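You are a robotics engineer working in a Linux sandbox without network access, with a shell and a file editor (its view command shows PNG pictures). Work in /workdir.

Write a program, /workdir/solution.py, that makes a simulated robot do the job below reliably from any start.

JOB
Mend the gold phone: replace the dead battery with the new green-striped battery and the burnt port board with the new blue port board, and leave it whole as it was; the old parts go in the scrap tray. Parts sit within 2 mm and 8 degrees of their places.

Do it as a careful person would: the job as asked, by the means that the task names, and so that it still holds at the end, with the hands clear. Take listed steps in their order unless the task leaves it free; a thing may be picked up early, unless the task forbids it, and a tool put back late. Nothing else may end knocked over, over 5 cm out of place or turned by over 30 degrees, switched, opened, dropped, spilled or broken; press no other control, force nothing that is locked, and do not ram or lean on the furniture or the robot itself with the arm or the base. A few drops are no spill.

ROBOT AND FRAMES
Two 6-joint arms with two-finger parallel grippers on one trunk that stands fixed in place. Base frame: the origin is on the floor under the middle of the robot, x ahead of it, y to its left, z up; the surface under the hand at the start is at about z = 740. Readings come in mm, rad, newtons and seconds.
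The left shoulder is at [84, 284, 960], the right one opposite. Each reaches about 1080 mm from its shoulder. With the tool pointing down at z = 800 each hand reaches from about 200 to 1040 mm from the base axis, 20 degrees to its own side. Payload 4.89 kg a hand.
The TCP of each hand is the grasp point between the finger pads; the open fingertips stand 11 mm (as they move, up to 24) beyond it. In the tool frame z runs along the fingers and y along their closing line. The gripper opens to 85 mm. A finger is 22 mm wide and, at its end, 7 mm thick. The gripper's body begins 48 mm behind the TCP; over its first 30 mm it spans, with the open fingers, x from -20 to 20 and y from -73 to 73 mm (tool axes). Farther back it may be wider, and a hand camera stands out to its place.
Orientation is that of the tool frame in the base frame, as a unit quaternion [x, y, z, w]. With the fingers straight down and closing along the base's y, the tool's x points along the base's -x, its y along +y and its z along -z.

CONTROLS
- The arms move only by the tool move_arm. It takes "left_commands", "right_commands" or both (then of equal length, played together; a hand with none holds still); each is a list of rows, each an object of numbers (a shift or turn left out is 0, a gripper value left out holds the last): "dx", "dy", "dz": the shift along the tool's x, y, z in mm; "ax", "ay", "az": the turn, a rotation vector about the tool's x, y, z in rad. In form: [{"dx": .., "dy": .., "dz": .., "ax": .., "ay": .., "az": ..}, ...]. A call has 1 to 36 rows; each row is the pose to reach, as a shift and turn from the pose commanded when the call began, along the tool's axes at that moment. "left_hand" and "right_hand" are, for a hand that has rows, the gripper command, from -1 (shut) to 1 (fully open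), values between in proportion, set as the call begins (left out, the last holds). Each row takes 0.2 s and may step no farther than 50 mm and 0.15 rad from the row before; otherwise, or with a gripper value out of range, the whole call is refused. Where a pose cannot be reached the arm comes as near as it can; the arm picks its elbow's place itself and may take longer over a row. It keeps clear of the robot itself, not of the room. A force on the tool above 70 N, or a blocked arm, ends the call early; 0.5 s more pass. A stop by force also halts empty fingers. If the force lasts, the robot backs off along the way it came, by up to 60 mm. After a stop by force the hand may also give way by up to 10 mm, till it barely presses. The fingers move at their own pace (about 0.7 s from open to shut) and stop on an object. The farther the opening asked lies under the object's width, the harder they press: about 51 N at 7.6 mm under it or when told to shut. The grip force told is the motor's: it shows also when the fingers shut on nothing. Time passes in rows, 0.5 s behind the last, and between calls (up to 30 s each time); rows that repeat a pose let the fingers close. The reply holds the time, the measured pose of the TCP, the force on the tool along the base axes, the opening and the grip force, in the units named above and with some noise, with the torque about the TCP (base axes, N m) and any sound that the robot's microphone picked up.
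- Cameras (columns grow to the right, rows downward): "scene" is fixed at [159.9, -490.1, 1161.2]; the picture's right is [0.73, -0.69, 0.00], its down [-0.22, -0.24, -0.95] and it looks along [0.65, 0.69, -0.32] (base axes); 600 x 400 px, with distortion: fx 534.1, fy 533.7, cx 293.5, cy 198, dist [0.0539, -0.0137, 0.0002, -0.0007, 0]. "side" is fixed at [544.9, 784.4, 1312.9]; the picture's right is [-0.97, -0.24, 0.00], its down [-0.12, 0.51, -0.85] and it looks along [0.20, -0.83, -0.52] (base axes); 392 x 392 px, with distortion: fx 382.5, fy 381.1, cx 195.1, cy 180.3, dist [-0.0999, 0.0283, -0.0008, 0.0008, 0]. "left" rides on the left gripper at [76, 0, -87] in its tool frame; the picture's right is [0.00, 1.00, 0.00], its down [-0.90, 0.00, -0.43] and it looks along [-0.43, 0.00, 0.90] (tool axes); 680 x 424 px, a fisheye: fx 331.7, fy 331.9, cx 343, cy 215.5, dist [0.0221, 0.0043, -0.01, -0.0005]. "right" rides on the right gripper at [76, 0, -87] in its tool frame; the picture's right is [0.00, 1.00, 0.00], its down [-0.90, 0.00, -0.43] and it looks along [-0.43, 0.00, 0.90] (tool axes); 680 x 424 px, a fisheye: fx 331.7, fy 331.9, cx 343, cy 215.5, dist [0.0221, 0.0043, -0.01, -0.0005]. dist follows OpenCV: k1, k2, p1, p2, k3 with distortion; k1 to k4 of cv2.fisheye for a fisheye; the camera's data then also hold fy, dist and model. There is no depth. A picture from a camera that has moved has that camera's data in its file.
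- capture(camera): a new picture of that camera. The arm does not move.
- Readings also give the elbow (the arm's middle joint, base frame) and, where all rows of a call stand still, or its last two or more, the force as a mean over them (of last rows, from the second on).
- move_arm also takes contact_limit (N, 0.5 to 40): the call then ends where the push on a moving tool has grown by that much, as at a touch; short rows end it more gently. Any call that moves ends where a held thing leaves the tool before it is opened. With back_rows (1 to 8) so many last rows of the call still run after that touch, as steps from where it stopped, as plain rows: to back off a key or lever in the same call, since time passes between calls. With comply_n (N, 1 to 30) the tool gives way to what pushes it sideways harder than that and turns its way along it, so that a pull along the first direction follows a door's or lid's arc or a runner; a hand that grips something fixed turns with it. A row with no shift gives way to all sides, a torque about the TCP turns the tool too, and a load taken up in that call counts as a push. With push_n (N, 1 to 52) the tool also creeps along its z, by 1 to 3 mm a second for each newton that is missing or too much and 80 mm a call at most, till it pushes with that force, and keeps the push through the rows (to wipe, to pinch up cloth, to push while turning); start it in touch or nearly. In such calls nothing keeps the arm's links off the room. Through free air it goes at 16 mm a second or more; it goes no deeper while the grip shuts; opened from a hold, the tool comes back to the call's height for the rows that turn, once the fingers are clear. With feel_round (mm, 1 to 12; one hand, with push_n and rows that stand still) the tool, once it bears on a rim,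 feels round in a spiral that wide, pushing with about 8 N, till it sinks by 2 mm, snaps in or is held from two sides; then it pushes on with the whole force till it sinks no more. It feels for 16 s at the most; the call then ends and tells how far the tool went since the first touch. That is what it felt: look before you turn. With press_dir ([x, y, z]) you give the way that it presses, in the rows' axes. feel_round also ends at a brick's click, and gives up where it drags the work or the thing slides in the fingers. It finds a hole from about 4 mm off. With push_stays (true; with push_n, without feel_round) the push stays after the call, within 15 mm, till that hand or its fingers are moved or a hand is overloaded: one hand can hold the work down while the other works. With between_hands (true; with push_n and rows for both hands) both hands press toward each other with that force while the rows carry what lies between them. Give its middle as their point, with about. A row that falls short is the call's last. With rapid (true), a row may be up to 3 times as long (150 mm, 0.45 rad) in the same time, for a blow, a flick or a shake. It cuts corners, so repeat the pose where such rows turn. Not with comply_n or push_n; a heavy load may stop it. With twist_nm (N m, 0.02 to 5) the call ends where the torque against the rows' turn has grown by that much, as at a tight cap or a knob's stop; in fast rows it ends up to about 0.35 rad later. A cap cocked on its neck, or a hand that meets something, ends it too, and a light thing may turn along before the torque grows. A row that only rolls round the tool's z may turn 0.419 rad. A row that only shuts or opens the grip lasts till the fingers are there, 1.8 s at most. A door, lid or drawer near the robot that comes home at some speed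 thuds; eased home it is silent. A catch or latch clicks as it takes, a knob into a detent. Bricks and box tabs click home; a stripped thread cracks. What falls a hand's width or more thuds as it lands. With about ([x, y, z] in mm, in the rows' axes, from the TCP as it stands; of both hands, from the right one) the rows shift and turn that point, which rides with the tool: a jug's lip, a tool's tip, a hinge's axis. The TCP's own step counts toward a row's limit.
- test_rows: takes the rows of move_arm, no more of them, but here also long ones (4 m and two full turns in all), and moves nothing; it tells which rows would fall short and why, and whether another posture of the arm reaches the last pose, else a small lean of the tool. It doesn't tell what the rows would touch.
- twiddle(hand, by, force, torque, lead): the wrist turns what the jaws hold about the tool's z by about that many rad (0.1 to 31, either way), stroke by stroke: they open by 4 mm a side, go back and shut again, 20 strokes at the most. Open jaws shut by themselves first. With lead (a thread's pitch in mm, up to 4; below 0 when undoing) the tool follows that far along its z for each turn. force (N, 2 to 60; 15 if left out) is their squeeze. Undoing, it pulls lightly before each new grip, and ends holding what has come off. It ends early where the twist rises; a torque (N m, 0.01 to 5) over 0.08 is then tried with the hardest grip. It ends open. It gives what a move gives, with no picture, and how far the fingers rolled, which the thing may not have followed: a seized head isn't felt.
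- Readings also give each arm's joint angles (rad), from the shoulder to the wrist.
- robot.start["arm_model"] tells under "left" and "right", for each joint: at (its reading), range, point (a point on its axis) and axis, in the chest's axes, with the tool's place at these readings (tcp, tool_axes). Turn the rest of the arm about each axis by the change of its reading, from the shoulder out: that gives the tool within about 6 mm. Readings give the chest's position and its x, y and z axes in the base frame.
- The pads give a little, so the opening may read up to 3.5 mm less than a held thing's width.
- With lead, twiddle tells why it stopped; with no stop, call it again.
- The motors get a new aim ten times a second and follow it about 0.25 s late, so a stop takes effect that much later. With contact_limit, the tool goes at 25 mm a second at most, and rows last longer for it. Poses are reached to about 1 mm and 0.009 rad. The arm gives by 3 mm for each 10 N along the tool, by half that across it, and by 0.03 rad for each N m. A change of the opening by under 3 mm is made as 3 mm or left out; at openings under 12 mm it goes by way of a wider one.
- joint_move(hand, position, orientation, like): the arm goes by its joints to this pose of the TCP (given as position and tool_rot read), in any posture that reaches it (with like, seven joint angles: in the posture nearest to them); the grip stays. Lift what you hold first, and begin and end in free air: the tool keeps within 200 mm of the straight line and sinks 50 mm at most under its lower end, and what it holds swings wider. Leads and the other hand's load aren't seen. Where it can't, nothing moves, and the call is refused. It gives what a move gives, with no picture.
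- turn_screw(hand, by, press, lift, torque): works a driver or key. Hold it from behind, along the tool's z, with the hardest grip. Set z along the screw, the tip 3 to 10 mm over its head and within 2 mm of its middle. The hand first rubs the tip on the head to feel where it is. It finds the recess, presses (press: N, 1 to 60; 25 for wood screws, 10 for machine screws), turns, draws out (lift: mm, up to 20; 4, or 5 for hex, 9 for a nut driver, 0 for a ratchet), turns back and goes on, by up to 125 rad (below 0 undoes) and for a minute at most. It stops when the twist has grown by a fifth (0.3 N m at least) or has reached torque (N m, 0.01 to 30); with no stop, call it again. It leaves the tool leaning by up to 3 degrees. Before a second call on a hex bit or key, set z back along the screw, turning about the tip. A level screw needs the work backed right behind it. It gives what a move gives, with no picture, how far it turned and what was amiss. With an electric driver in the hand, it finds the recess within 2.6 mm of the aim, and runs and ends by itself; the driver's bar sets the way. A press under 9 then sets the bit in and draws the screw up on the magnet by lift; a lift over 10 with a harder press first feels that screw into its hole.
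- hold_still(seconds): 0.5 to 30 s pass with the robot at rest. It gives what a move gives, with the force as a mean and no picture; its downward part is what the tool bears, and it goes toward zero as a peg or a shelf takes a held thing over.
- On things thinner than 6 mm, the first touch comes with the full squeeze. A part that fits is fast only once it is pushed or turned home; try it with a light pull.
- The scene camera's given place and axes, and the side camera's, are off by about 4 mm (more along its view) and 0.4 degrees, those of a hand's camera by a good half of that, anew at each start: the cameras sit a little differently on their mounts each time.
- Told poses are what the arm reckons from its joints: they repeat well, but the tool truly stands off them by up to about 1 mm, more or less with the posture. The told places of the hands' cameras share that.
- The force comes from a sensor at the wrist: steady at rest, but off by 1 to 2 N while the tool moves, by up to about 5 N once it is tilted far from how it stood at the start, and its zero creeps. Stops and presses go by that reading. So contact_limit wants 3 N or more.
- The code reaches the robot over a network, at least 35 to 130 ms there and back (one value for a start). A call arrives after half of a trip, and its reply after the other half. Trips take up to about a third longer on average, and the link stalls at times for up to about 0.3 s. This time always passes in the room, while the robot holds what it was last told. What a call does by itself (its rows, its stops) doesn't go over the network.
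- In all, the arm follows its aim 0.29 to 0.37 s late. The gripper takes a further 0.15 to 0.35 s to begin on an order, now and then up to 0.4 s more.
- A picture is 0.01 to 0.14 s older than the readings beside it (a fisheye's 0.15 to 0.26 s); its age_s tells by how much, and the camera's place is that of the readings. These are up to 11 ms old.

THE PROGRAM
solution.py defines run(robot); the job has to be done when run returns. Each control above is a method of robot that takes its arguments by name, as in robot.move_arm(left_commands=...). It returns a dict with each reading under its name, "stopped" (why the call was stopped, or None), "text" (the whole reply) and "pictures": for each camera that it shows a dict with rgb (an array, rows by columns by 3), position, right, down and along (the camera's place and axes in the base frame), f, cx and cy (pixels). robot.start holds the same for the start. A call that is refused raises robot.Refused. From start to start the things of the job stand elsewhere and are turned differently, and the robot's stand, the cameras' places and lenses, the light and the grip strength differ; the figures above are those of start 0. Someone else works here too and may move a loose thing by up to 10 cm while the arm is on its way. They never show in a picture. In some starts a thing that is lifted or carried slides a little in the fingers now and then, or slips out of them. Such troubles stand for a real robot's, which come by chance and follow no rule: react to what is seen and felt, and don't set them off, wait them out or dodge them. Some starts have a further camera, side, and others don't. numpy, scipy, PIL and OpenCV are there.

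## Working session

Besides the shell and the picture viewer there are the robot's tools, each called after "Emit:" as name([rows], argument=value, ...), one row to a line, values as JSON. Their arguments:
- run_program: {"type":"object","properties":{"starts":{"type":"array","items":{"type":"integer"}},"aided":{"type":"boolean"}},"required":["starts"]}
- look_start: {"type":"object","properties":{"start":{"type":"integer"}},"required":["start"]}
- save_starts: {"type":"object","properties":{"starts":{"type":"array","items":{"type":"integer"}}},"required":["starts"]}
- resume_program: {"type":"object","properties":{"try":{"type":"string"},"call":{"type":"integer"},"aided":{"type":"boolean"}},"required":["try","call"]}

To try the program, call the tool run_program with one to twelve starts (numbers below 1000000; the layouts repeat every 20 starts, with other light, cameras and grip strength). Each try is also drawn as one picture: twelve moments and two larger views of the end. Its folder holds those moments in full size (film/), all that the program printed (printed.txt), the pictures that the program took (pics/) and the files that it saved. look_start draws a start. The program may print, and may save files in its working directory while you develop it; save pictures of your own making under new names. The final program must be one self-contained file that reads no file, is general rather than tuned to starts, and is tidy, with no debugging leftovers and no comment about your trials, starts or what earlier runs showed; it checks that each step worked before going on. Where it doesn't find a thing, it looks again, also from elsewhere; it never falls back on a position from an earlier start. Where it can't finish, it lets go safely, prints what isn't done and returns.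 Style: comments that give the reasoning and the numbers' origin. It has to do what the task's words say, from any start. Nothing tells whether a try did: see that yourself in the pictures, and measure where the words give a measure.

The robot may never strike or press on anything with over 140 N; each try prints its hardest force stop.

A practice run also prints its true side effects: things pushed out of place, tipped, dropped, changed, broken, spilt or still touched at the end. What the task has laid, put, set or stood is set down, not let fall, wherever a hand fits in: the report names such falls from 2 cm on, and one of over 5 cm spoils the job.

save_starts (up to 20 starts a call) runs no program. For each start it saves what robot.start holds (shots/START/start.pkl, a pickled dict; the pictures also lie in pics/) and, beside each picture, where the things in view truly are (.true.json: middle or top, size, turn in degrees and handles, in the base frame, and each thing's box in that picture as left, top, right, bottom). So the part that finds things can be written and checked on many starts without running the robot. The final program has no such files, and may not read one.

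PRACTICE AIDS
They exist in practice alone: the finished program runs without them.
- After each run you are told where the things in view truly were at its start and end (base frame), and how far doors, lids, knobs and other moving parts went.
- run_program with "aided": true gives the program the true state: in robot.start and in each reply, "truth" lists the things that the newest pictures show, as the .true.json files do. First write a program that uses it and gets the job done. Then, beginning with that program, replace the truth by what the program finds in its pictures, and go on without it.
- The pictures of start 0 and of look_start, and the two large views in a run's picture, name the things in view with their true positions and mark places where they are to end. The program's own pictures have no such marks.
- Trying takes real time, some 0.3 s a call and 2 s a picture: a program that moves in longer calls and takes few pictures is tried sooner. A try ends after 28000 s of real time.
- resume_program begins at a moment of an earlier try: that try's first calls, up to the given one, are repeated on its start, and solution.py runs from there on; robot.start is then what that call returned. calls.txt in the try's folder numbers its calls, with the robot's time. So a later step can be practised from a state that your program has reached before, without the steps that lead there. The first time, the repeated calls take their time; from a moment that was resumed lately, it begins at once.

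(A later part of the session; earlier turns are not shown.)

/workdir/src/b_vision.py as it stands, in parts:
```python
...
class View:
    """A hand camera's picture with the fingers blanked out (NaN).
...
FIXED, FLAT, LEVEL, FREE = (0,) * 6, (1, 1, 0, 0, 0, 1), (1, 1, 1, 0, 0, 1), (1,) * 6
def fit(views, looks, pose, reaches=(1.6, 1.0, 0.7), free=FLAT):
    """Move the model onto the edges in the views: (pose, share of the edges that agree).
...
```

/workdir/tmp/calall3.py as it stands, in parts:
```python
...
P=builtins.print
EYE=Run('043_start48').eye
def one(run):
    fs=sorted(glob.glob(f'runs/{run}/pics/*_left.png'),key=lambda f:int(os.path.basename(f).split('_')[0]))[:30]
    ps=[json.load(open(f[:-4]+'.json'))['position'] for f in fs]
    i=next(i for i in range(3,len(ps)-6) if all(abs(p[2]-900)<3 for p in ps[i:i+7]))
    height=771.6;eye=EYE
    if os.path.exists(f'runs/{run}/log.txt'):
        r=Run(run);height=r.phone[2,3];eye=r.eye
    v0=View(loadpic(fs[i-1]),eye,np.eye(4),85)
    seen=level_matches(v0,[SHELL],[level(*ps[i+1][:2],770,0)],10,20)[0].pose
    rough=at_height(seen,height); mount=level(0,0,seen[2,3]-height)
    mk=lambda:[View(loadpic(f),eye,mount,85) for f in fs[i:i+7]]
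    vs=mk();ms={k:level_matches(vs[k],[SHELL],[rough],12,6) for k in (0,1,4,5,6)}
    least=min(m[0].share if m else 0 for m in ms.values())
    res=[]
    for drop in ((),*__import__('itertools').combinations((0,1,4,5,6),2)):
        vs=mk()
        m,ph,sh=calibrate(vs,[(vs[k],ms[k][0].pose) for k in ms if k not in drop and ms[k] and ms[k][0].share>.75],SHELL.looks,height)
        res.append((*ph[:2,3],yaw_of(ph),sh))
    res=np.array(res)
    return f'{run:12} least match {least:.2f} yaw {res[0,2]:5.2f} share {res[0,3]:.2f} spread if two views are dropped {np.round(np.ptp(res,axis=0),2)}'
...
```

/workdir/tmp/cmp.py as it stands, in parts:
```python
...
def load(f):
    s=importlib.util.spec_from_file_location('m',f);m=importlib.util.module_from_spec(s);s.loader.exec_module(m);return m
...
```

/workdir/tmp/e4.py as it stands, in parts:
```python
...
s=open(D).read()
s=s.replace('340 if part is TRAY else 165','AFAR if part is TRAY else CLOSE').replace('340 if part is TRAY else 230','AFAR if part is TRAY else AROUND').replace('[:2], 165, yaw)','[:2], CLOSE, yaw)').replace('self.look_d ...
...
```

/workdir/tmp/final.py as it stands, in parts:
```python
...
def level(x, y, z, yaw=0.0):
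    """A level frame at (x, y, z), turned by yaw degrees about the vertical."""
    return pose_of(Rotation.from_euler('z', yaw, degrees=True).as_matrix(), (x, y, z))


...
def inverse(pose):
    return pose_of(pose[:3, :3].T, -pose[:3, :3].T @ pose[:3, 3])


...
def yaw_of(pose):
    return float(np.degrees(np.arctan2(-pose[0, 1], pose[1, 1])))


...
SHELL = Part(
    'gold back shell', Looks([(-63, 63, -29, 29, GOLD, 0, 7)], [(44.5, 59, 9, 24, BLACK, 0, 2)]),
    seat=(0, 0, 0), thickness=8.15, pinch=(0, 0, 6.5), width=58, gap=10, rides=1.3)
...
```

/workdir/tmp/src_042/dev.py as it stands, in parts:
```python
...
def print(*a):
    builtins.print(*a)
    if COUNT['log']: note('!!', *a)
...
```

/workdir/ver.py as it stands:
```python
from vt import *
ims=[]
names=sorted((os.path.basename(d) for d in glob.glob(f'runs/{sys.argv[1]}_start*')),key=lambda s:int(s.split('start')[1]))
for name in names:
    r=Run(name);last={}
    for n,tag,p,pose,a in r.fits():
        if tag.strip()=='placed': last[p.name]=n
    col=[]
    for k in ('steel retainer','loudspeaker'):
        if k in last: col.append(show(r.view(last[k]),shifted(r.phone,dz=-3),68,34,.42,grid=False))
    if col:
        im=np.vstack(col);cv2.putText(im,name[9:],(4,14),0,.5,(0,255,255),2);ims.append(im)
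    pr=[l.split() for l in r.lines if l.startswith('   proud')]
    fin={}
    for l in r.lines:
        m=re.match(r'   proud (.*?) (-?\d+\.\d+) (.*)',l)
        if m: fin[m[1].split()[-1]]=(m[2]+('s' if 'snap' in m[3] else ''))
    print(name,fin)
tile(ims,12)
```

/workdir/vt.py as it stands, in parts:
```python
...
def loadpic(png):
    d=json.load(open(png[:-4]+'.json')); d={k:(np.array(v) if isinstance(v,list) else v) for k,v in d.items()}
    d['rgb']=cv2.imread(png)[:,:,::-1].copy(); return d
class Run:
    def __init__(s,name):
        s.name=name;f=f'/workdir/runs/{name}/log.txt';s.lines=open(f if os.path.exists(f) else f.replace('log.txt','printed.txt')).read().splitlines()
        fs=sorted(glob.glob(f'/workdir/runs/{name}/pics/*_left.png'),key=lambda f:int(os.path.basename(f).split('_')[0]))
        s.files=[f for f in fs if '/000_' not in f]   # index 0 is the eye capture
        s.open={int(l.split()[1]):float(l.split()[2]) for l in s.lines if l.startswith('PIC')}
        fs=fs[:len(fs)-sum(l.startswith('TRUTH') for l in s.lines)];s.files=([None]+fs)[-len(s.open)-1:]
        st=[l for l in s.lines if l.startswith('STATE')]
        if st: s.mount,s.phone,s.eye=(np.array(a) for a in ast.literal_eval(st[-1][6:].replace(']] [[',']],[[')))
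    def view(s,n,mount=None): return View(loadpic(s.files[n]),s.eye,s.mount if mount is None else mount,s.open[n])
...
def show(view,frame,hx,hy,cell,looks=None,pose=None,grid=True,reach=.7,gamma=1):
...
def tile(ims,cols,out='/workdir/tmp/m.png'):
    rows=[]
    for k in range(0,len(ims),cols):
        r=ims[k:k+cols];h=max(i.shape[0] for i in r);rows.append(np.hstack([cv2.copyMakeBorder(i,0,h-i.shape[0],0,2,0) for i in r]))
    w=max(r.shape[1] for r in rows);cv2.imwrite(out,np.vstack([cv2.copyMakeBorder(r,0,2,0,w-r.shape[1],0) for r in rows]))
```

View /workdir/tmp/m.png

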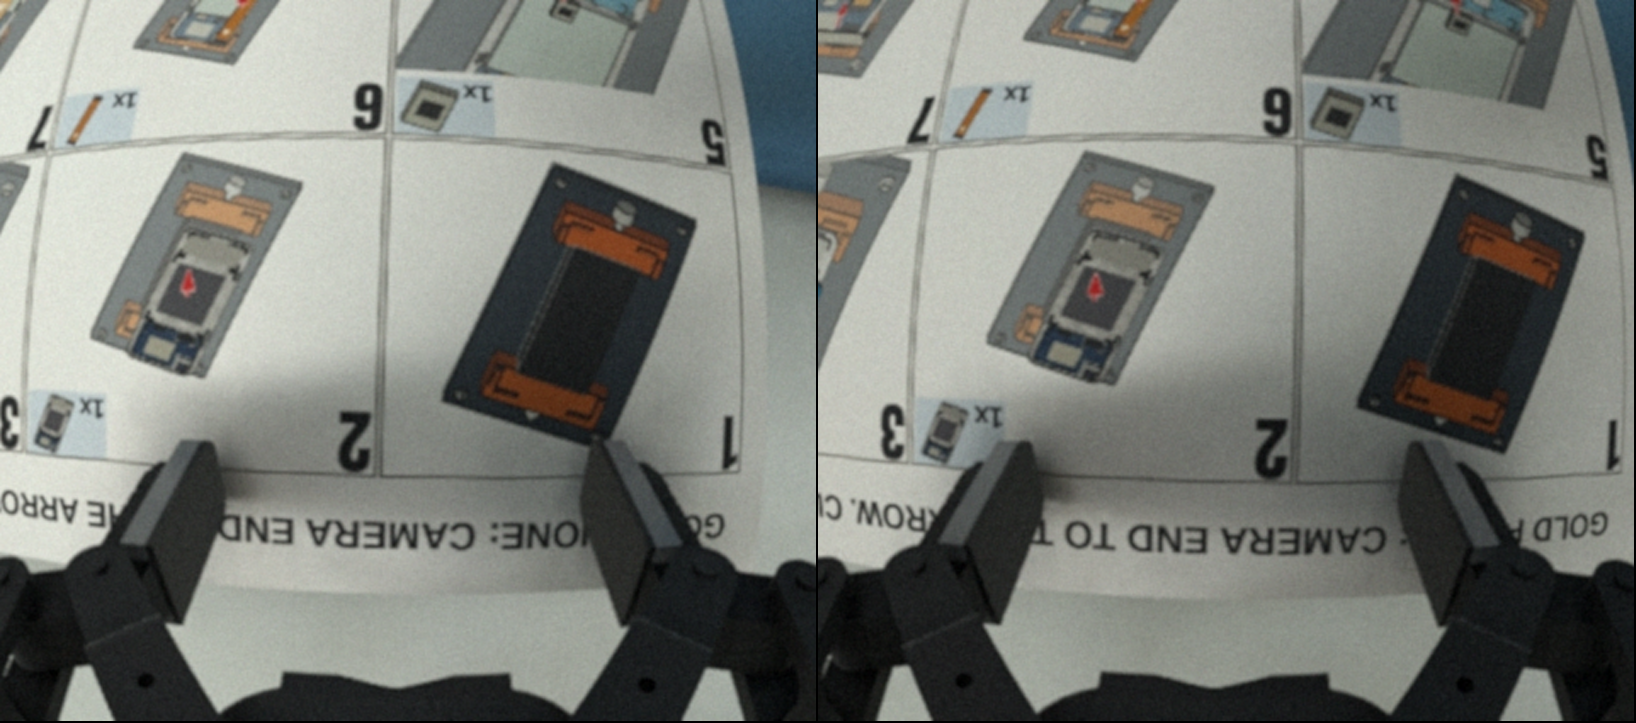

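Emit:
run_program(starts=[53,54,55,56,57,58,59,60,61,62,63,64])

```text
start 53: the program ran to its end; ended at 921 s after 537 calls; force stops 0; side effects: none; picture: runs/044_start53/film.png
truly, at the start (base frame, mm): green-striped battery middle [656.0, 29.0, 755.0], turned -83.0 degrees; blue port board middle [664.0, -64.0, 755.0], turned -83.0 degrees; phone mid frame middle [739.0, 147.0, 765.0], turned -90.0 degrees; gold back shell middle [739.0, 147.0, 767.0], turned -90.0 degrees; scrap top [799.0, -51.0, 744.0], turned -93.0 degrees; spares rest middle [658.0, -19.0, 746.0], turned -83.0 degrees; new display middle [572.0, -382.0, 753.0], turned 180.0 degrees; ribbed rest middle [759.0, 347.0, 745.0], turned -90.0 degrees; scrap tray middle [799.0, -51.0, 752.0], turned -93.0 degrees; display rest middle [622.0, -382.0, 746.0], turned -90.0 degrees; rubber press pad middle [677.0, -382.0, 757.0], turned -90.0 degrees; yellow sim card middle [681.0, 575.0, 753.0], turned -90.0 degrees; coin motor middle [754.0, 567.0, 755.0], turned -90.0 degrees; ringer speaker middle [681.0, 647.0, 755.0], turned -90.0 degrees; white torch module middle [754.0, 619.0, 755.0], turned -90.0 degrees; steel board shield middle [831.0, 575.0, 755.0], turned -90.0 degrees
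truly, at the end (base frame, mm): green-striped battery middle [737.0, 147.0, 765.0], turned -90.0 degrees; blue port board middle [690.0, 147.0, 766.0], turned -90.0 degrees; phone mid frame middle [739.0, 147.0, 765.0], turned -90.0 degrees; gold back shell middle [739.0, 147.0, 767.0], turned -90.0 degrees; dead battery middle [798.0, -65.0, 746.0], turned -93.0 degrees; burnt port board middle [796.0, -5.0, 746.0], turned -3.0 degrees; scrap top [799.0, -51.0, 744.0], turned -93.0 degrees; scrap tray middle [799.0, -51.0, 752.0], turned -93.0 degrees; spares rest middle [658.0, -19.0, 746.0], turned -83.0 degrees; leaflet middle [1021.0, 134.0, 873.0], turned -93.0 degrees; new display middle [572.0, -382.0, 753.0], turned 180.0 degrees; red frame middle [637.0, -617.0, 756.0], turned 180.0 degrees; display rest middle [622.0, -382.0, 746.0], turned -90.0 degrees; rubber press pad middle [677.0, -382.0, 757.0], turned -90.0 degrees; ribbed rest middle [759.0, 347.0, 745.0], turned -90.0 degrees; drip tray middle [807.0, -427.0, 749.0], turned -90.0 degrees
The phone is mended.

start 54: the program ran to its end; ended at 965 s after 552 calls; force stops 0; side effects: none; picture: runs/044_start54/film.png
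truly, at the start (base frame, mm): green-striped battery middle [611.0, 28.0, 755.0], turned -65.0 degrees; blue port board middle [646.0, -59.0, 755.0], turned -65.0 degrees; phone mid frame middle [739.0, 147.0, 765.0], turned -90.0 degrees; gold back shell middle [739.0, 147.0, 767.0], turned -90.0 degrees; scrap top [906.0, -50.0, 744.0], turned -94.0 degrees; spares rest middle [627.0, -18.0, 746.0], turned -65.0 degrees; new display middle [572.0, -382.0, 753.0], turned 180.0 degrees; display rest middle [622.0, -382.0, 746.0], turned -90.0 degrees; rubber press pad middle [677.0, -382.0, 757.0], turned -90.0 degrees; ribbed rest middle [759.0, 347.0, 745.0], turned -90.0 degrees; yellow sim card middle [681.0, 575.0, 753.0], turned -90.0 degrees
truly, at the end (base frame, mm): green-striped battery middle [737.0, 147.0, 765.0], turned -90.0 degrees; blue port board middle [690.0, 147.0, 766.0], turned -90.0 degrees; phone mid frame middle [739.0, 147.0, 765.0], turned -90.0 degrees; gold back shell middle [739.0, 147.0, 767.0], turned -90.0 degrees; dead battery middle [908.0, -65.0, 746.0], turned -91.0 degrees; burnt port board middle [915.0, -29.0, 746.0], turned 7.0 degrees; scrap top [906.0, -50.0, 744.0], turned -94.0 degrees; scrap tray middle [906.0, -50.0, 752.0], turned -94.0 degrees; spares rest middle [627.0, -18.0, 746.0], turned -65.0 degrees; new display middle [572.0, -382.0, 753.0], turned 180.0 degrees; leaflet middle [1017.0, 254.0, 873.0], turned -90.0 degrees; red frame middle [637.0, -617.0, 756.0], turned 180.0 degrees; display rest middle [622.0, -382.0, 746.0], turned -90.0 degrees; rubber press pad middle [677.0, -382.0, 757.0], turned -90.0 degrees; ribbed rest middle [759.0, 347.0, 745.0], turned -90.0 degrees; drip tray middle [807.0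, -427.0, 749.0], turned -90.0 degrees
the burnt port board slipped out of the fingers; trying again
The phone is mended.

start 55: the program ran to its end; ended at 996 s after 546 calls; force stops 0; side effects: none; picture: runs/044_start55/film.png
truly, at the start (base frame, mm): green-striped battery middle [590.0, 11.0, 755.0], turned -58.0 degrees; blue port board middle [635.0, -70.0, 755.0], turned -58.0 degrees; phone mid frame middle [739.0, 147.0, 765.0], turned -90.0 degrees; gold back shell middle [739.0, 147.0, 767.0], turned -90.0 degrees; scrap top [796.0, -13.0, 744.0], turned -102.0 degrees; spares rest middle [612.0, -32.0, 746.0], turned -58.0 degrees; ribbed rest middle [759.0, 347.0, 745.0], turned -90.0 degrees; yellow sim card middle [681.0, 575.0, 753.0], turned -90.0 degrees; new display middle [572.0, -382.0, 753.0], turned 180.0 degrees; display rest middle [622.0, -382.0, 746.0], turned -90.0 degrees; rubber press pad middle [677.0, -382.0, 757.0], turned -90.0 degrees; scrap tray middle [796.0, -13.0, 752.0], turned -102.0 degrees; white torch module middle [754.0, 619.0, 755.0], turned -90.0 degrees; ringer speaker middle [681.0, 647.0, 755.0], turned -90.0 degrees; steel board shield middle [831.0, 575.0, 755.0], turned -90.0 degrees
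truly, at the end (base frame, mm): green-striped battery middle [737.0, 147.0, 765.0], turned -90.0 degrees; blue port board middle [690.0, 147.0, 766.0], turned -90.0 degrees; phone mid frame middle [739.0, 147.0, 765.0], turned -90.0 degrees; gold back shell middle [739.0, 147.0, 767.0], turned -90.0 degrees; dead battery middle [791.0, -26.0, 746.0], turned -102.0 degrees; burnt port board middle [801.0, 35.0, 746.0], turned -12.0 degrees; scrap top [796.0, -13.0, 744.0], turned -102.0 degrees; scrap tray middle [796.0, -13.0, 752.0], turned -102.0 degrees; leaflet middle [1001.0, 245.0, 873.0], turned -90.0 degrees; new display middle [572.0, -382.0, 753.0], turned 180.0 degrees; spares rest middle [612.0, -32.0, 746.0], turned -58.0 degrees; red frame middle [637.0, -617.0, 756.0], turned 180.0 degrees; display rest middle [622.0, -382.0, 746.0], turned -90.0 degrees; rubber press pad middle [677.0, -382.0, 757.0], turned -90.0 degrees; ribbed rest middle [759.0, 347.0, 745.0], turned -90.0 degrees; drip tray middle [807.0, -427.0, 749.0], turned -90.0 degrees
The phone is mended.

start 56: the program ran to its end; ended at 992 s after 569 calls; force stops 0; side effects: none; picture: runs/044_start56/film.png
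truly, at the start (base frame, mm): green-striped battery middle [584.0, 0.0, 755.0], turned -72.0 degrees; blue port board middle [609.0, -89.0, 755.0], turned -72.0 degrees; phone mid frame middle [739.0, 147.0, 765.0], turned -90.0 degrees; gold back shell middle [739.0, 147.0, 767.0], turned -90.0 degrees; scrap top [811.0, -56.0, 744.0], turned -100.0 degrees; spares rest middle [595.0, -46.0, 746.0], turned -72.0 degrees; ribbed rest middle [759.0, 347.0, 745.0], turned -90.0 degrees; yellow sim card middle [681.0, 575.0, 753.0], turned -90.0 degrees; coin motor middle [754.0, 567.0, 755.0], turned -90.0 degrees; white torch module middle [754.0, 619.0, 755.0], turned -90.0 degrees; ringer speaker middle [681.0, 647.0, 755.0], turned -90.0 degrees; steel board shield middle [831.0, 575.0, 755.0], turned -90.0 degrees; scrap tray middle [811.0, -56.0, 752.0], turned -100.0 degrees; module rest middle [759.0, 647.0, 746.0], turned -90.0 degrees; square camera middle [754.0, 672.0, 755.0], turned -90.0 degrees; new display middle [572.0, -382.0, 753.0], turned 180.0 degrees
truly, at the end (base frame, mm): green-striped battery middle [737.0, 147.0, 765.0], turned -90.0 degrees; blue port board middle [690.0, 146.0, 766.0], turned -90.0 degrees; phone mid frame middle [739.0, 147.0, 765.0], turned -90.0 degrees; gold back shell middle [739.0, 147.0, 767.0], turned -90.0 degrees; dead battery middle [809.0, -91.0, 746.0], turned -96.0 degrees; burnt port board middle [814.0, -11.0, 746.0], turned -10.0 degrees; scrap top [810.0, -56.0, 744.0], turned -100.0 degrees; scrap tray middle [810.0, -56.0, 752.0], turned -100.0 degrees; leaflet middle [1016.0, 152.0, 873.0], turned -92.0 degrees; new display middle [572.0, -382.0, 753.0], turned 180.0 degrees; spares rest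 middle [595.0, -46.0, 746.0], turned -72.0 degrees; red frame middle [637.0, -617.0, 756.0], turned 180.0 degrees; display rest middle [622.0, -382.0, 746.0], turned -90.0 degrees; rubber press pad middle [677.0, -382.0, 757.0], turned -90.0 degrees; ribbed rest middle [759.0, 347.0, 745.0], turned -90.0 degrees; drip tray middle [807.0, -427.0, 749.0], turned -90.0 degrees
the dead battery slipped out of the fingers; trying again
the burnt port board slipped out of the fingers; trying again
The phone is mended.

start 57: the program ran to its end; ended at 1060 s after 548 calls; force stops 0; side effects: none; picture: runs/044_start57/film.png
truly, at the start (base frame, mm): green-striped battery middle [617.0, 19.0, 755.0], turned -91.0 degrees; blue port board middle [612.0, -74.0, 755.0], turned -91.0 degrees; phone mid frame middle [739.0, 147.0, 765.0], turned -90.0 degrees; gold back shell middle [739.0, 147.0, 767.0], turned -90.0 degrees; scrap top [768.0, -75.0, 744.0], turned -83.0 degrees; yellow sim card middle [681.0, 575.0, 753.0], turned -90.0 degrees; spares rest middle [613.0, -29.0, 746.0], turned -91.0 degrees; ribbed rest middle [759.0, 347.0, 745.0], turned -90.0 degrees; coin motor middle [754.0, 567.0, 755.0], turned -90.0 degrees; scrap tray middle [768.0, -75.0, 752.0], turned -83.0 degrees; white torch module middle [754.0, 619.0, 755.0], turned -90.0 degrees; ringer speaker middle [681.0, 647.0, 755.0], turned -90.0 degrees; new display middle [572.0, -382.0, 753.0], turned 180.0 degrees; rubber press pad middle [677.0, -382.0, 757.0], turned -90.0 degrees; steel board shield middle [831.0, 575.0, 755.0], turned -90.0 degrees; display rest middle [622.0, -382.0, 746.0], turned -90.0 degrees
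truly, at the end (base frame, mm): green-striped battery middle [737.0, 147.0, 765.0], turned -90.0 degrees; blue port board middle [690.0, 147.0, 766.0], turned -90.0 degrees; phone mid frame middle [739.0, 147.0, 765.0], turned -90.0 degrees; gold back shell middle [739.0, 147.0, 767.0], turned -90.0 degrees; dead battery middle [769.0, -90.0, 746.0], turned -83.0 degrees; burnt port board middle [758.0, -31.0, 746.0], turned 7.0 degrees; scrap top [768.0, -75.0, 744.0], turned -83.0 degrees; scrap tray middle [768.0, -75.0, 752.0], turned -83.0 degrees; spares rest middle [613.0, -29.0, 746.0], turned -91.0 degrees; new display middle [572.0, -382.0, 753.0], turned 180.0 degrees; leaflet middle [1031.0, 122.0, 873.0], turned -91.0 degrees; red frame middle [637.0, -617.0, 756.0], turned 180.0 degrees; display rest middle [622.0, -382.0, 746.0], turned -90.0 degrees; rubber press pad middle [677.0, -382.0, 757.0], turned -90.0 degrees; ribbed rest middle [759.0, 347.0, 745.0], turned -90.0 degrees; drip tray middle [807.0, -427.0, 749.0], turned -90.0 degrees
The phone is mended.

start 58: the program ran to its end; ended at 972 s after 543 calls; force stops 0; side effects: none; picture: runs/044_start58/film.png
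truly, at the start (base frame, mm): green-striped battery middle [598.0, 77.0, 755.0], turned -87.0 degrees; blue port board middle [598.0, -17.0, 755.0], turned -87.0 degrees; phone mid frame middle [739.0, 147.0, 765.0], turned -90.0 degrees; gold back shell middle [739.0, 147.0, 767.0], turned -90.0 degrees; scrap top [815.0, -84.0, 744.0], turned -56.0 degrees; ribbed rest middle [759.0, 347.0, 745.0], turned -90.0 degrees; yellow sim card middle [681.0, 575.0, 753.0], turned -90.0 degrees; spares rest middle [596.0, 28.0, 746.0], turned -87.0 degrees; white torch module middle [754.0, 619.0, 755.0], turned -90.0 degrees; steel board shield middle [831.0, 575.0, 755.0], turned -90.0 degrees; ringer speaker middle [681.0, 647.0, 755.0], turned -90.0 degrees; leaflet middle [1020.0, 242.0, 873.0], turned -87.0 degrees; scrap tray middle [815.0, -84.0, 752.0], turned -56.0 degrees; new display middle [572.0, -382.0, 753.0], turned 180.0 degrees; module rest middle [759.0, 647.0, 746.0], turned -90.0 degrees
truly, at the end (base frame, mm): green-striped battery middle [737.0, 147.0, 765.0], turned -90.0 degrees; blue port board middle [690.0, 147.0, 766.0], turned -91.0 degrees; phone mid frame middle [739.0, 147.0, 765.0], turned -90.0 degrees; gold back shell middle [739.0, 147.0, 767.0], turned -90.0 degrees; dead battery middle [822.0, -96.0, 746.0], turned -55.0 degrees; burnt port board middle [784.0, -47.0, 746.0], turned 34.0 degrees; scrap top [815.0, -84.0, 744.0], turned -56.0 degrees; scrap tray middle [815.0, -84.0, 752.0], turned -56.0 degrees; spares rest middle [596.0, 28.0, 746.0], turned -87.0 degrees; new display middle [572.0, -382.0, 753.0], turned 180.0 degrees; red frame middle [637.0, -617.0, 756.0], turned 180.0 degrees; display rest middle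 [622.0, -382.0, 746.0], turned -90.0 degrees; rubber press pad middle [677.0, -382.0, 757.0], turned -90.0 degrees; leaflet middle [1020.0, 242.0, 873.0], turned -87.0 degrees; ribbed rest middle [759.0, 347.0, 745.0], turned -90.0 degrees; drip tray middle [807.0, -427.0, 749.0], turned -90.0 degrees
The phone is mended.

start 59: the program ran to its end; ended at 931 s after 539 calls; force stops 0; side effects: none; picture: runs/044_start59/film.png
truly, at the start (base frame, mm): green-striped battery middle [614.0, -3.0, 755.0], turned -123.0 degrees; blue port board middle [560.0, -80.0, 755.0], turned -123.0 degrees; phone mid frame middle [739.0, 147.0, 765.0], turned -90.0 degrees; gold back shell middle [739.0, 147.0, 767.0], turned -90.0 degrees; scrap top [781.0, -82.0, 744.0], turned -84.0 degrees; spares rest middle [584.0, -42.0, 746.0], turned -123.0 degrees; scrap tray middle [781.0, -82.0, 752.0], turned -84.0 degrees; new display middle [572.0, -382.0, 753.0], turned 180.0 degrees; ribbed rest middle [759.0, 347.0, 745.0], turned -90.0 degrees; display rest middle [622.0, -382.0, 746.0], turned -90.0 degrees; rubber press pad middle [677.0, -382.0, 757.0], turned -90.0 degrees
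truly, at the end (base frame, mm): green-striped battery middle [737.0, 147.0, 765.0], turned -90.0 degrees; blue port board middle [690.0, 147.0, 766.0], turned -90.0 degrees; phone mid frame middle [739.0, 147.0, 765.0], turned -90.0 degrees; gold back shell middle [739.0, 147.0, 767.0], turned -90.0 degrees; dead battery middle [782.0, -97.0, 746.0], turned -84.0 degrees; burnt port board middle [771.0, -37.0, 746.0], turned 7.0 degrees; scrap top [781.0, -82.0, 744.0], turned -84.0 degrees; scrap tray middle [781.0, -82.0, 752.0], turned -84.0 degrees; spares rest middle [584.0, -42.0, 746.0], turned -123.0 degrees; new display middle [572.0, -382.0, 753.0], turned 180.0 degrees; leaflet middle [1004.0, 177.0, 873.0], turned -90.0 degrees; red frame middle [637.0, -617.0, 756.0], turned 180.0 degrees; display rest middle [622.0, -382.0, 746.0], turned -90.0 degrees; rubber press pad middle [677.0, -382.0, 757.0], turned -90.0 degrees; ribbed rest middle [759.0, 347.0, 745.0], turned -90.0 degrees; drip tray middle [807.0, -427.0, 749.0], turned -90.0 degrees
The phone is mended.

start 60: the program ran to its end; ended at 952 s after 533 calls; force stops 0; side effects: none; picture: runs/044_start60/film.png
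truly, at the start (base frame, mm): green-striped battery middle [670.0, 27.0, 755.0], turned -100.0 degrees; blue port board middle [650.0, -64.0, 755.0], turned -100.0 degrees; phone mid frame middle [739.0, 147.0, 765.0], turned -90.0 degrees; gold back shell middle [739.0, 147.0, 767.0], turned -90.0 degrees; scrap top [825.0, -62.0, 744.0], turned -112.0 degrees; rubber press pad middle [677.0, -382.0, 757.0], turned -90.0 degrees; new display middle [572.0, -382.0, 753.0], turned 180.0 degrees; display rest middle [622.0, -382.0, 746.0], turned -90.0 degrees; spares rest middle [658.0, -19.0, 746.0], turned -100.0 degrees; ribbed rest middle [759.0, 347.0, 745.0], turned -90.0 degrees; yellow sim card middle [681.0, 575.0, 753.0], turned -90.0 degrees; scrap tray middle [825.0, -62.0, 752.0], turned -112.0 degrees; drip tray middle [807.0, -427.0, 749.0], turned -90.0 degrees; coin motor middle [754.0, 567.0, 755.0], turned -90.0 degrees; ringer speaker middle [681.0, 647.0, 755.0], turned -90.0 degrees
truly, at the end (base frame, mm): green-striped battery middle [737.0, 147.0, 765.0], turned -90.0 degrees; blue port board middle [690.0, 147.0, 766.0], turned -90.0 degrees; phone mid frame middle [739.0, 147.0, 765.0], turned -90.0 degrees; gold back shell middle [739.0, 147.0, 767.0], turned -90.0 degrees; dead battery middle [819.0, -75.0, 746.0], turned -113.0 degrees; burnt port board middle [840.0, -19.0, 746.0], turned -23.0 degrees; scrap top [825.0, -62.0, 744.0], turned -112.0 degrees; scrap tray middle [825.0, -62.0, 752.0], turned -112.0 degrees; spares rest middle [658.0, -19.0, 746.0], turned -100.0 degrees; leaflet middle [1032.0, 147.0, 873.0], turned -90.0 degrees; new display middle [572.0, -382.0, 753.0], turned 180.0 degrees; red frame middle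 [637.0, -617.0, 756.0], turned 180.0 degrees; display rest middle [622.0, -382.0, 746.0], turned -90.0 degrees; rubber press pad middle [677.0, -382.0, 757.0], turned -90.0 degrees; ribbed rest middle [759.0, 347.0, 745.0], turned -90.0 degrees; drip tray middle [807.0, -427.0, 749.0], turned -90.0 degrees
The phone is mended.

start 61: the program ran to its end; ended at 1075 s after 588 calls; force stops 0; side effects: none; picture: runs/044_start61/film.png
truly, at the start (base frame, mm): green-striped battery middle [585.0, 94.0, 755.0], turned -112.0 degrees; blue port board middle [546.0, 10.0, 755.0], turned -112.0 degrees; phone mid frame middle [739.0, 147.0, 765.0], turned -90.0 degrees; gold back shell middle [739.0, 147.0, 767.0], turned -90.0 degrees; scrap top [815.0, -26.0, 744.0], turned -92.0 degrees; spares rest middle [563.0, 51.0, 746.0], turned -112.0 degrees; ribbed rest middle [759.0, 347.0, 745.0], turned -90.0 degrees; yellow sim card middle [681.0, 575.0, 753.0], turned -90.0 degrees; coin motor middle [754.0, 567.0, 755.0], turned -90.0 degrees; scrap tray middle [815.0, -26.0, 752.0], turned -92.0 degrees; ringer speaker middle [681.0, 647.0, 755.0], turned -90.0 degrees; white torch module middle [754.0, 619.0, 755.0], turned -90.0 degrees; new display middle [572.0, -382.0, 753.0], turned 180.0 degrees; steel board shield middle [831.0, 575.0, 755.0], turned -90.0 degrees; display rest middle [622.0, -382.0, 746.0], turned -90.0 degrees; rubber press pad middle [677.0, -382.0, 757.0], turned -90.0 degrees
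truly, at the end (base frame, mm): green-striped battery middle [737.0, 147.0, 765.0], turned -90.0 degrees; blue port board middle [690.0, 147.0, 766.0], turned -91.0 degrees; phone mid frame middle [739.0, 147.0, 765.0], turned -90.0 degrees; gold back shell middle [739.0, 147.0, 767.0], turned -90.0 degrees; dead battery middle [814.0, -40.0, 746.0], turned -92.0 degrees; burnt port board middle [812.0, 18.0, 746.0], turned -3.0 degrees; scrap top [815.0, -26.0, 744.0], turned -92.0 degrees; scrap tray middle [815.0, -26.0, 752.0], turned -92.0 degrees; leaflet middle [1014.0, 183.0, 873.0], turned -93.0 degrees; new display middle [572.0, -382.0, 753.0], turned 180.0 degrees; spares rest middle [563.0, 51.0, 746.0], turned -112.0 degrees; red frame middle [637.0, -617.0, 756.0], turned 180.0 degrees; display rest middle [622.0, -382.0, 746.0], turned -90.0 degrees; rubber press pad middle [677.0, -382.0, 757.0], turned -90.0 degrees; ribbed rest middle [759.0, 347.0, 745.0], turned -90.0 degrees; drip tray middle [807.0, -427.0, 749.0], turned -90.0 degrees
the burnt port board slipped out of the fingers; trying again
the burnt port board is not where it was a moment ago; trying again
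The phone is mended.

start 62: the program ran to its end; ended at 941 s after 540 calls; force stops 0; side effects: none; picture: runs/044_start62/film.png
truly, at the start (base frame, mm): green-striped battery middle [637.0, -14.0, 755.0], turned -106.0 degrees; blue port board middle [607.0, -102.0, 755.0], turned -106.0 degrees; phone mid frame middle [739.0, 147.0, 765.0], turned -90.0 degrees; gold back shell middle [739.0, 147.0, 767.0], turned -90.0 degrees; scrap top [819.0, -62.0, 744.0], turned -101.0 degrees; spares rest middle [619.0, -58.0, 746.0], turned -106.0 degrees; new display middle [572.0, -382.0, 753.0], turned -180.0 degrees; display rest middle [622.0, -382.0, 746.0], turned -90.0 degrees; ribbed rest middle [759.0, 347.0, 745.0], turned -90.0 degrees; rubber press pad middle [677.0, -382.0, 757.0], turned -90.0 degrees; yellow sim card middle [681.0, 575.0, 753.0], turned -90.0 degrees; scrap tray middle [819.0, -62.0, 752.0], turned -101.0 degrees; coin motor middle [754.0, 567.0, 755.0], turned -90.0 degrees
truly, at the end (base frame, mm): green-striped battery middle [737.0, 147.0, 765.0], turned -90.0 degrees; blue port board middle [690.0, 147.0, 766.0], turned -90.0 degrees; phone mid frame middle [739.0, 147.0, 765.0], turned -90.0 degrees; gold back shell middle [739.0, 147.0, 767.0], turned -90.0 degrees; dead battery middle [815.0, -76.0, 746.0], turned -102.0 degrees; burnt port board middle [824.0, -17.0, 746.0], turned -12.0 degrees; scrap top [819.0, -62.0, 744.0], turned -102.0 degrees; scrap tray middle [819.0, -62.0, 752.0], turned -102.0 degrees; leaflet middle [1022.0, 95.0, 873.0], turned -92.0 degrees; spares rest middle [619.0, -58.0, 746.0], turned -106.0 degrees; new display middle [572.0, -382.0, 753.0], turned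 -180.0 degrees; red frame middle [637.0, -617.0, 756.0], turned -180.0 degrees; display rest middle [622.0, -382.0, 746.0], turned -90.0 degrees; rubber press pad middle [677.0, -382.0, 757.0], turned -90.0 degrees; ribbed rest middle [759.0, 347.0, 745.0], turned -90.0 degrees; drip tray middle [807.0, -427.0, 749.0], turned -90.0 degrees
The phone is mended.

start 63: the program ran to its end; ended at 994 s after 550 calls; force stops 0; side effects: none; picture: runs/044_start63/film.png
truly, at the start (base frame, mm): green-striped battery middle [604.0, -14.0, 755.0], turned -71.0 degrees; blue port board middle [632.0, -103.0, 755.0], turned -71.0 degrees; phone mid frame middle [739.0, 147.0, 765.0], turned -90.0 degrees; gold back shell middle [739.0, 147.0, 767.0], turned -90.0 degrees; scrap top [821.0, -48.0, 744.0], turned -97.0 degrees; spares rest middle [617.0, -61.0, 746.0], turned -71.0 degrees; ribbed rest middle [759.0, 347.0, 745.0], turned -90.0 degrees; yellow sim card middle [681.0, 575.0, 753.0], turned -90.0 degrees; scrap tray middle [821.0, -48.0, 752.0], turned -97.0 degrees; new display middle [572.0, -382.0, 753.0], turned 180.0 degrees; display rest middle [622.0, -382.0, 746.0], turned -90.0 degrees; white torch module middle [754.0, 619.0, 755.0], turned -90.0 degrees; ringer speaker middle [681.0, 647.0, 755.0], turned -90.0 degrees; rubber press pad middle [677.0, -382.0, 757.0], turned -90.0 degrees; steel board shield middle [831.0, 575.0, 755.0], turned -90.0 degrees; module rest middle [759.0, 647.0, 746.0], turned -90.0 degrees
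truly, at the end (base frame, mm): green-striped battery middle [737.0, 147.0, 765.0], turned -90.0 degrees; blue port board middle [690.0, 147.0, 766.0], turned -90.0 degrees; phone mid frame middle [739.0, 147.0, 765.0], turned -90.0 degrees; gold back shell middle [739.0, 147.0, 767.0], turned -90.0 degrees; dead battery middle [818.0, -63.0, 746.0], turned -97.0 degrees; burnt port board middle [821.0, -3.0, 746.0], turned -8.0 degrees; scrap top [821.0, -48.0, 744.0], turned -97.0 degrees; scrap tray middle [821.0, -48.0, 752.0], turned -97.0 degrees; leaflet middle [1014.0, 155.0, 873.0], turned -87.0 degrees; spares rest middle [617.0, -61.0, 746.0], turned -71.0 degrees; new display middle [572.0, -382.0, 753.0], turned 180.0 degrees; red frame middle [637.0, -617.0, 756.0], turned 180.0 degrees; display rest middle [622.0, -382.0, 746.0], turned -90.0 degrees; rubber press pad middle [677.0, -382.0, 757.0], turned -90.0 degrees; ribbed rest middle [759.0, 347.0, 745.0], turned -90.0 degrees; drip tray middle [807.0, -427.0, 749.0], turned -90.0 degrees
The phone is mended.

start 64: the program ran to its end; ended at 990 s after 556 calls; force stops 0; side effects: none; picture: runs/044_start64/film.png
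truly, at the start (base frame, mm): green-striped battery middle [636.0, 24.0, 755.0], turned -68.0 degrees; blue port board middle [667.0, -64.0, 755.0], turned -68.0 degrees; phone mid frame middle [739.0, 147.0, 765.0], turned -90.0 degrees; gold back shell middle [739.0, 147.0, 767.0], turned -90.0 degrees; scrap top [815.0, 6.0, 744.0], turned -86.0 degrees; spares rest middle [650.0, -22.0, 746.0], turned -68.0 degrees; yellow sim card middle [681.0, 575.0, 753.0], turned -90.0 degrees; ribbed rest middle [759.0, 347.0, 745.0], turned -90.0 degrees; coin motor middle [754.0, 567.0, 755.0], turned -90.0 degrees; ringer speaker middle [681.0, 647.0, 755.0], turned -90.0 degrees; white torch module middle [754.0, 619.0, 755.0], turned -90.0 degrees; scrap tray middle [815.0, 6.0, 752.0], turned -86.0 degrees; new display middle [572.0, -382.0, 753.0], turned 180.0 degrees; module rest middle [759.0, 647.0, 746.0], turned -90.0 degrees; steel board shield middle [831.0, 575.0, 755.0], turned -90.0 degrees; square camera middle [754.0, 672.0, 755.0], turned -90.0 degrees
truly, at the end (base frame, mm): green-striped battery middle [737.0, 147.0, 765.0], turned -90.0 degrees; blue port board middle [690.0, 147.0, 766.0], turned -90.0 degrees; phone mid frame middle [739.0, 147.0, 765.0], turned -90.0 degrees; gold back shell middle [739.0, 147.0, 767.0], turned -90.0 degrees; dead battery middle [816.0, -7.0, 746.0], turned -86.0 degrees; burnt port board middle [807.0, 52.0, 746.0], turned 4.0 degrees; scrap top [815.0, 6.0, 744.0], turned -86.0 degrees; scrap tray middle [815.0, 6.0, 752.0], turned -86.0 degrees; leaflet middle [1013.0, 208.0, 873.0], turned -92.0 degrees; spares rest middle [650.0, -22.0, 746.0], turned -68.0 degrees; new display middle [572.0,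 -382.0, 753.0], turned 180.0 degrees; red frame middle [637.0, -617.0, 756.0], turned 180.0 degrees; display rest middle [622.0, -382.0, 746.0], turned -90.0 degrees; ribbed rest middle [759.0, 347.0, 745.0], turned -90.0 degrees; rubber press pad middle [677.0, -382.0, 757.0], turned -90.0 degrees; drip tray middle [807.0, -427.0, 749.0], turned -90.0 degrees
The phone is mended.
```

```bash
cd /workdir && python ver.py 044 && for s in $(seq 53 64); do grep -h -E "^calshare" runs/044_start$s/log.txt | cut -c10-13 | tr '\n' ' '; done; echo; cat > ver2.py <<'E'
# the inside of the phone, from a run without a log: the last close looks at the retainer and at the loudspeaker
from vt import *
ims=[];EYE=Run('043_start48').eye
names=sorted((os.path.basename(d) for d in glob.glob(f'runs/{sys.argv[1]}_start*')),key=lambda s:int(s.split('start')[1]))
for name in names:
    fs=sorted(glob.glob(f'runs/{name}/pics/*_left.png'),key=lambda f:int(os.path.basename(f).split('_')[0]))
    ps=np.array([json.load(open(f[:-4]+'.json'))['position'] for f in fs])
    i=next(i for i in range(3,len(ps)-6) if np.all(abs(ps[i:i+7,2]-900)<3))
    y=147 if ps[i+1,1]<200 else 247
    col=[]
    for x in (770,690):
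        k=np.flatnonzero((np.hypot(ps[:,0]-x,ps[:,1]-y)<5)&(abs(ps[:,2]-905)<3))[-1]
        col.append(show(View(loadpic(fs[k]),EYE,np.eye(4),85),level(739,y,768),72,38,.45,grid=False))
    im=np.vstack(col);cv2.putText(im,name[9:],(4,14),0,.5,(0,255,255),2);ims.append(im)
tile(ims,12)
E
```

```text
044_start53 {'board': '-0.2', 'motor': '0.0', 'battery': '0.1', 'bridge': '0.0s', 'retainer': '0.0s', 'guard': '-0.2s', 'loudspeaker': '0.1s', 'shell': '0.1s'}
044_start54 {'board': '-0.1', 'motor': '0.1', 'battery': '-0.1', 'bridge': '0.2s', 'retainer': '-0.3s', 'guard': '-0.3s', 'loudspeaker': '0.1s', 'shell': '0.2s'}
044_start55 {'board': '-0.2', 'motor': '0.0', 'battery': '0.1', 'bridge': '0.0s', 'retainer': '0.0s', 'guard': '-0.1s', 'loudspeaker': '0.0s', 'shell': '-0.1s'}
044_start56 {'board': '0.0', 'motor': '0.3', 'battery': '-0.1', 'bridge': '0.0s', 'retainer': '-0.2s', 'guard': '0.0s', 'loudspeaker': '-0.4s', 'shell': '0.0s'}
044_start57 {'board': '-0.2', 'motor': '-0.1', 'battery': '0.1', 'bridge': '0.0s', 'retainer': '0.2s', 'guard': '-0.1s', 'loudspeaker': '0.2s', 'shell': '-0.3s'}
044_start58 {'board': '0.1', 'motor': '0.0', 'battery': '-0.1', 'bridge': '0.0s', 'retainer': '-0.1s', 'guard': '0.0s', 'loudspeaker': '-0.4s', 'shell': '0.3s'}
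044_start59 {'board': '-0.1', 'motor': '-0.1', 'battery': '0.0', 'bridge': '-0.1s', 'retainer': '0.0s', 'guard': '0.0s', 'loudspeaker': '0.2s', 'shell': '-0.2s'}
044_start60 {'board': '-0.1', 'motor': '-0.1', 'battery': '0.2', 'bridge': '-0.1s', 'retainer': '0.0s', 'guard': '0.0s', 'loudspeaker': '0.2s', 'shell': '0.1s'}
044_start61 {'board': '0.1', 'motor': '0.0', 'battery': '-0.1', 'bridge': '0.0s', 'retainer': '0.0s', 'guard': '0.1s', 'loudspeaker': '0.0s', 'shell': '0.2s'}
044_start62 {'board': '0.2', 'motor': '0.0', 'battery': '0.1', 'bridge': '0.0s', 'retainer': '-0.2s', 'guard': '-0.1s', 'loudspeaker': '-0.1s', 'shell': '0.5s'}
044_start63 {'board': '0.0', 'motor': '0.1', 'battery': '-0.1', 'bridge': '-0.2s', 'retainer': '0.0s', 'guard': '0.1s', 'loudspeaker': '0.1s', 'shell': '0.0s'}
044_start64 {'board': '0.1', 'motor': '0.1', 'battery': '-0.3', 'bridge': '0.0s', 'retainer': '-0.1s', 'guard': '0.0s', 'loudspeaker': '0.0s', 'shell': '0.1s'}
0.82 0.75 0.82 0.89 0.91 0.95 0.88 0.92 0.93 0.89 0.90 0.96 
```

View /workdir/tmp/m.png

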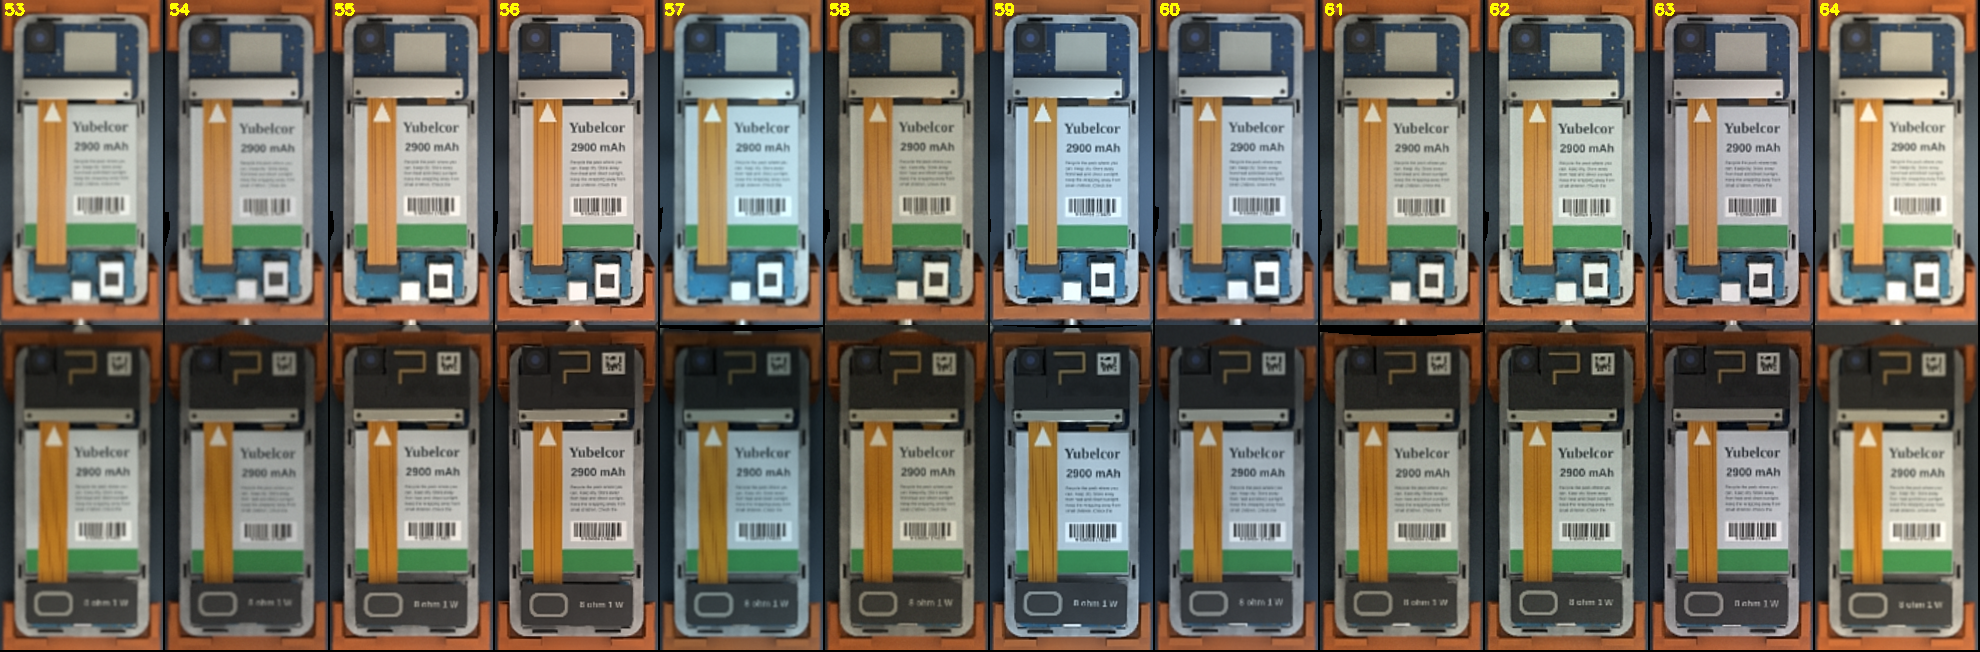

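```bash
cd /workdir && python - <<'E'
from vt import *
import builtins
for s in (53,54,55):
    r=Run(f'044_start{s}')
    n=[int(l.split()[1]) for l in r.lines[:next(i for i,l in enumerate(r.lines) if l.startswith('STATE'))] if l.startswith('PIC')][-7:]
    builtins.print(s,[l for l in r.lines if l.startswith('calibrate')],round(yaw_of(r.phone),2))
    for k in n:
        v=r.view(k);p,sh=fit([v],SHELL.looks,r.phone);d=inverse(r.phone)@p
        builtins.print('  ',round(fit([v],SHELL.looks,r.phone,(.7,),FIXED)[1],2),round(sh,2),np.round(d[:2,3],2),round(yaw_of(d),2))
import re
e=[]
for s in range(53,65):
    for l in Run(f'044_start{s}').lines:
        if 'FIT placed' in l:
            a=l.split('|');v=[float(x) for x in re.findall(r'-?\d+\.?\d*',a[2])];e.append((np.hypot(v[0],v[1]),abs(v[3])))
e=np.array(e);builtins.print('placed offsets: median, max',np.median(e,axis=0),e.max(axis=0))
E
```

```text
53 ['calibrate [-0.51 -1.08 -1.02 -0.14 -0.05  0.04  0.53 -0.97 -0.01] 0.20778062298104144'] 0.03
   0.94 0.96 [0.05 0.13] -0.01
   0.96 0.96 [ 0.07 -0.02] 0.06
   0.77 0.81 [ 0.07 -0.15] 0.06
   0.79 0.79 [ 0.09 -0.02] -0.29
   0.82 0.94 [-0.37 -0.07] -0.08
   0.75 0.91 [0.21 0.07] -0.08
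   0.95 0.97 [-0.   -0.07] 0.07
54 ['calibrate [-1.99  1.06 -4.13 -0.   -0.05 -0.27  2.25  0.91  0.22] 0.30848213992243145'] -0.06
   0.83 0.93 [-0.23  0.09] -0.03
   0.76 0.94 [ 0.2  -0.18] -0.06
   0.63 0.81 [ 0.36 -0.13] -0.03
   0.71 0.81 [ 0.29 -0.05] -0.27
   0.75 0.94 [-0.39 -0.03] -0.06
   0.78 0.97 [-0.24  0.28] -0.02
   0.78 0.77 [0.42 0.02] 0.0
55 ['calibrate [ 1.77  1.01  0.66 -0.55  0.19 -0.56 -2.03  1.67  0.34] 0.2785197592018299'] -0.03
   0.92 0.98 [0.06 0.12] -0.04
   0.96 0.93 [ 0.15 -0.17] 0.04
   0.73 0.78 [0.29 0.  ] -0.01
   0.75 0.78 [ 0.   -0.05] -0.31
   0.54 0.96 [-0.47  0.15] -0.06
   0.82 0.98 [0.06 0.37] 0.08
   0.94 0.98 [ 0.05 -0.21] 0.08
placed offsets: median, max [0.35049906 0.15      ] [0.78 1.06]
```

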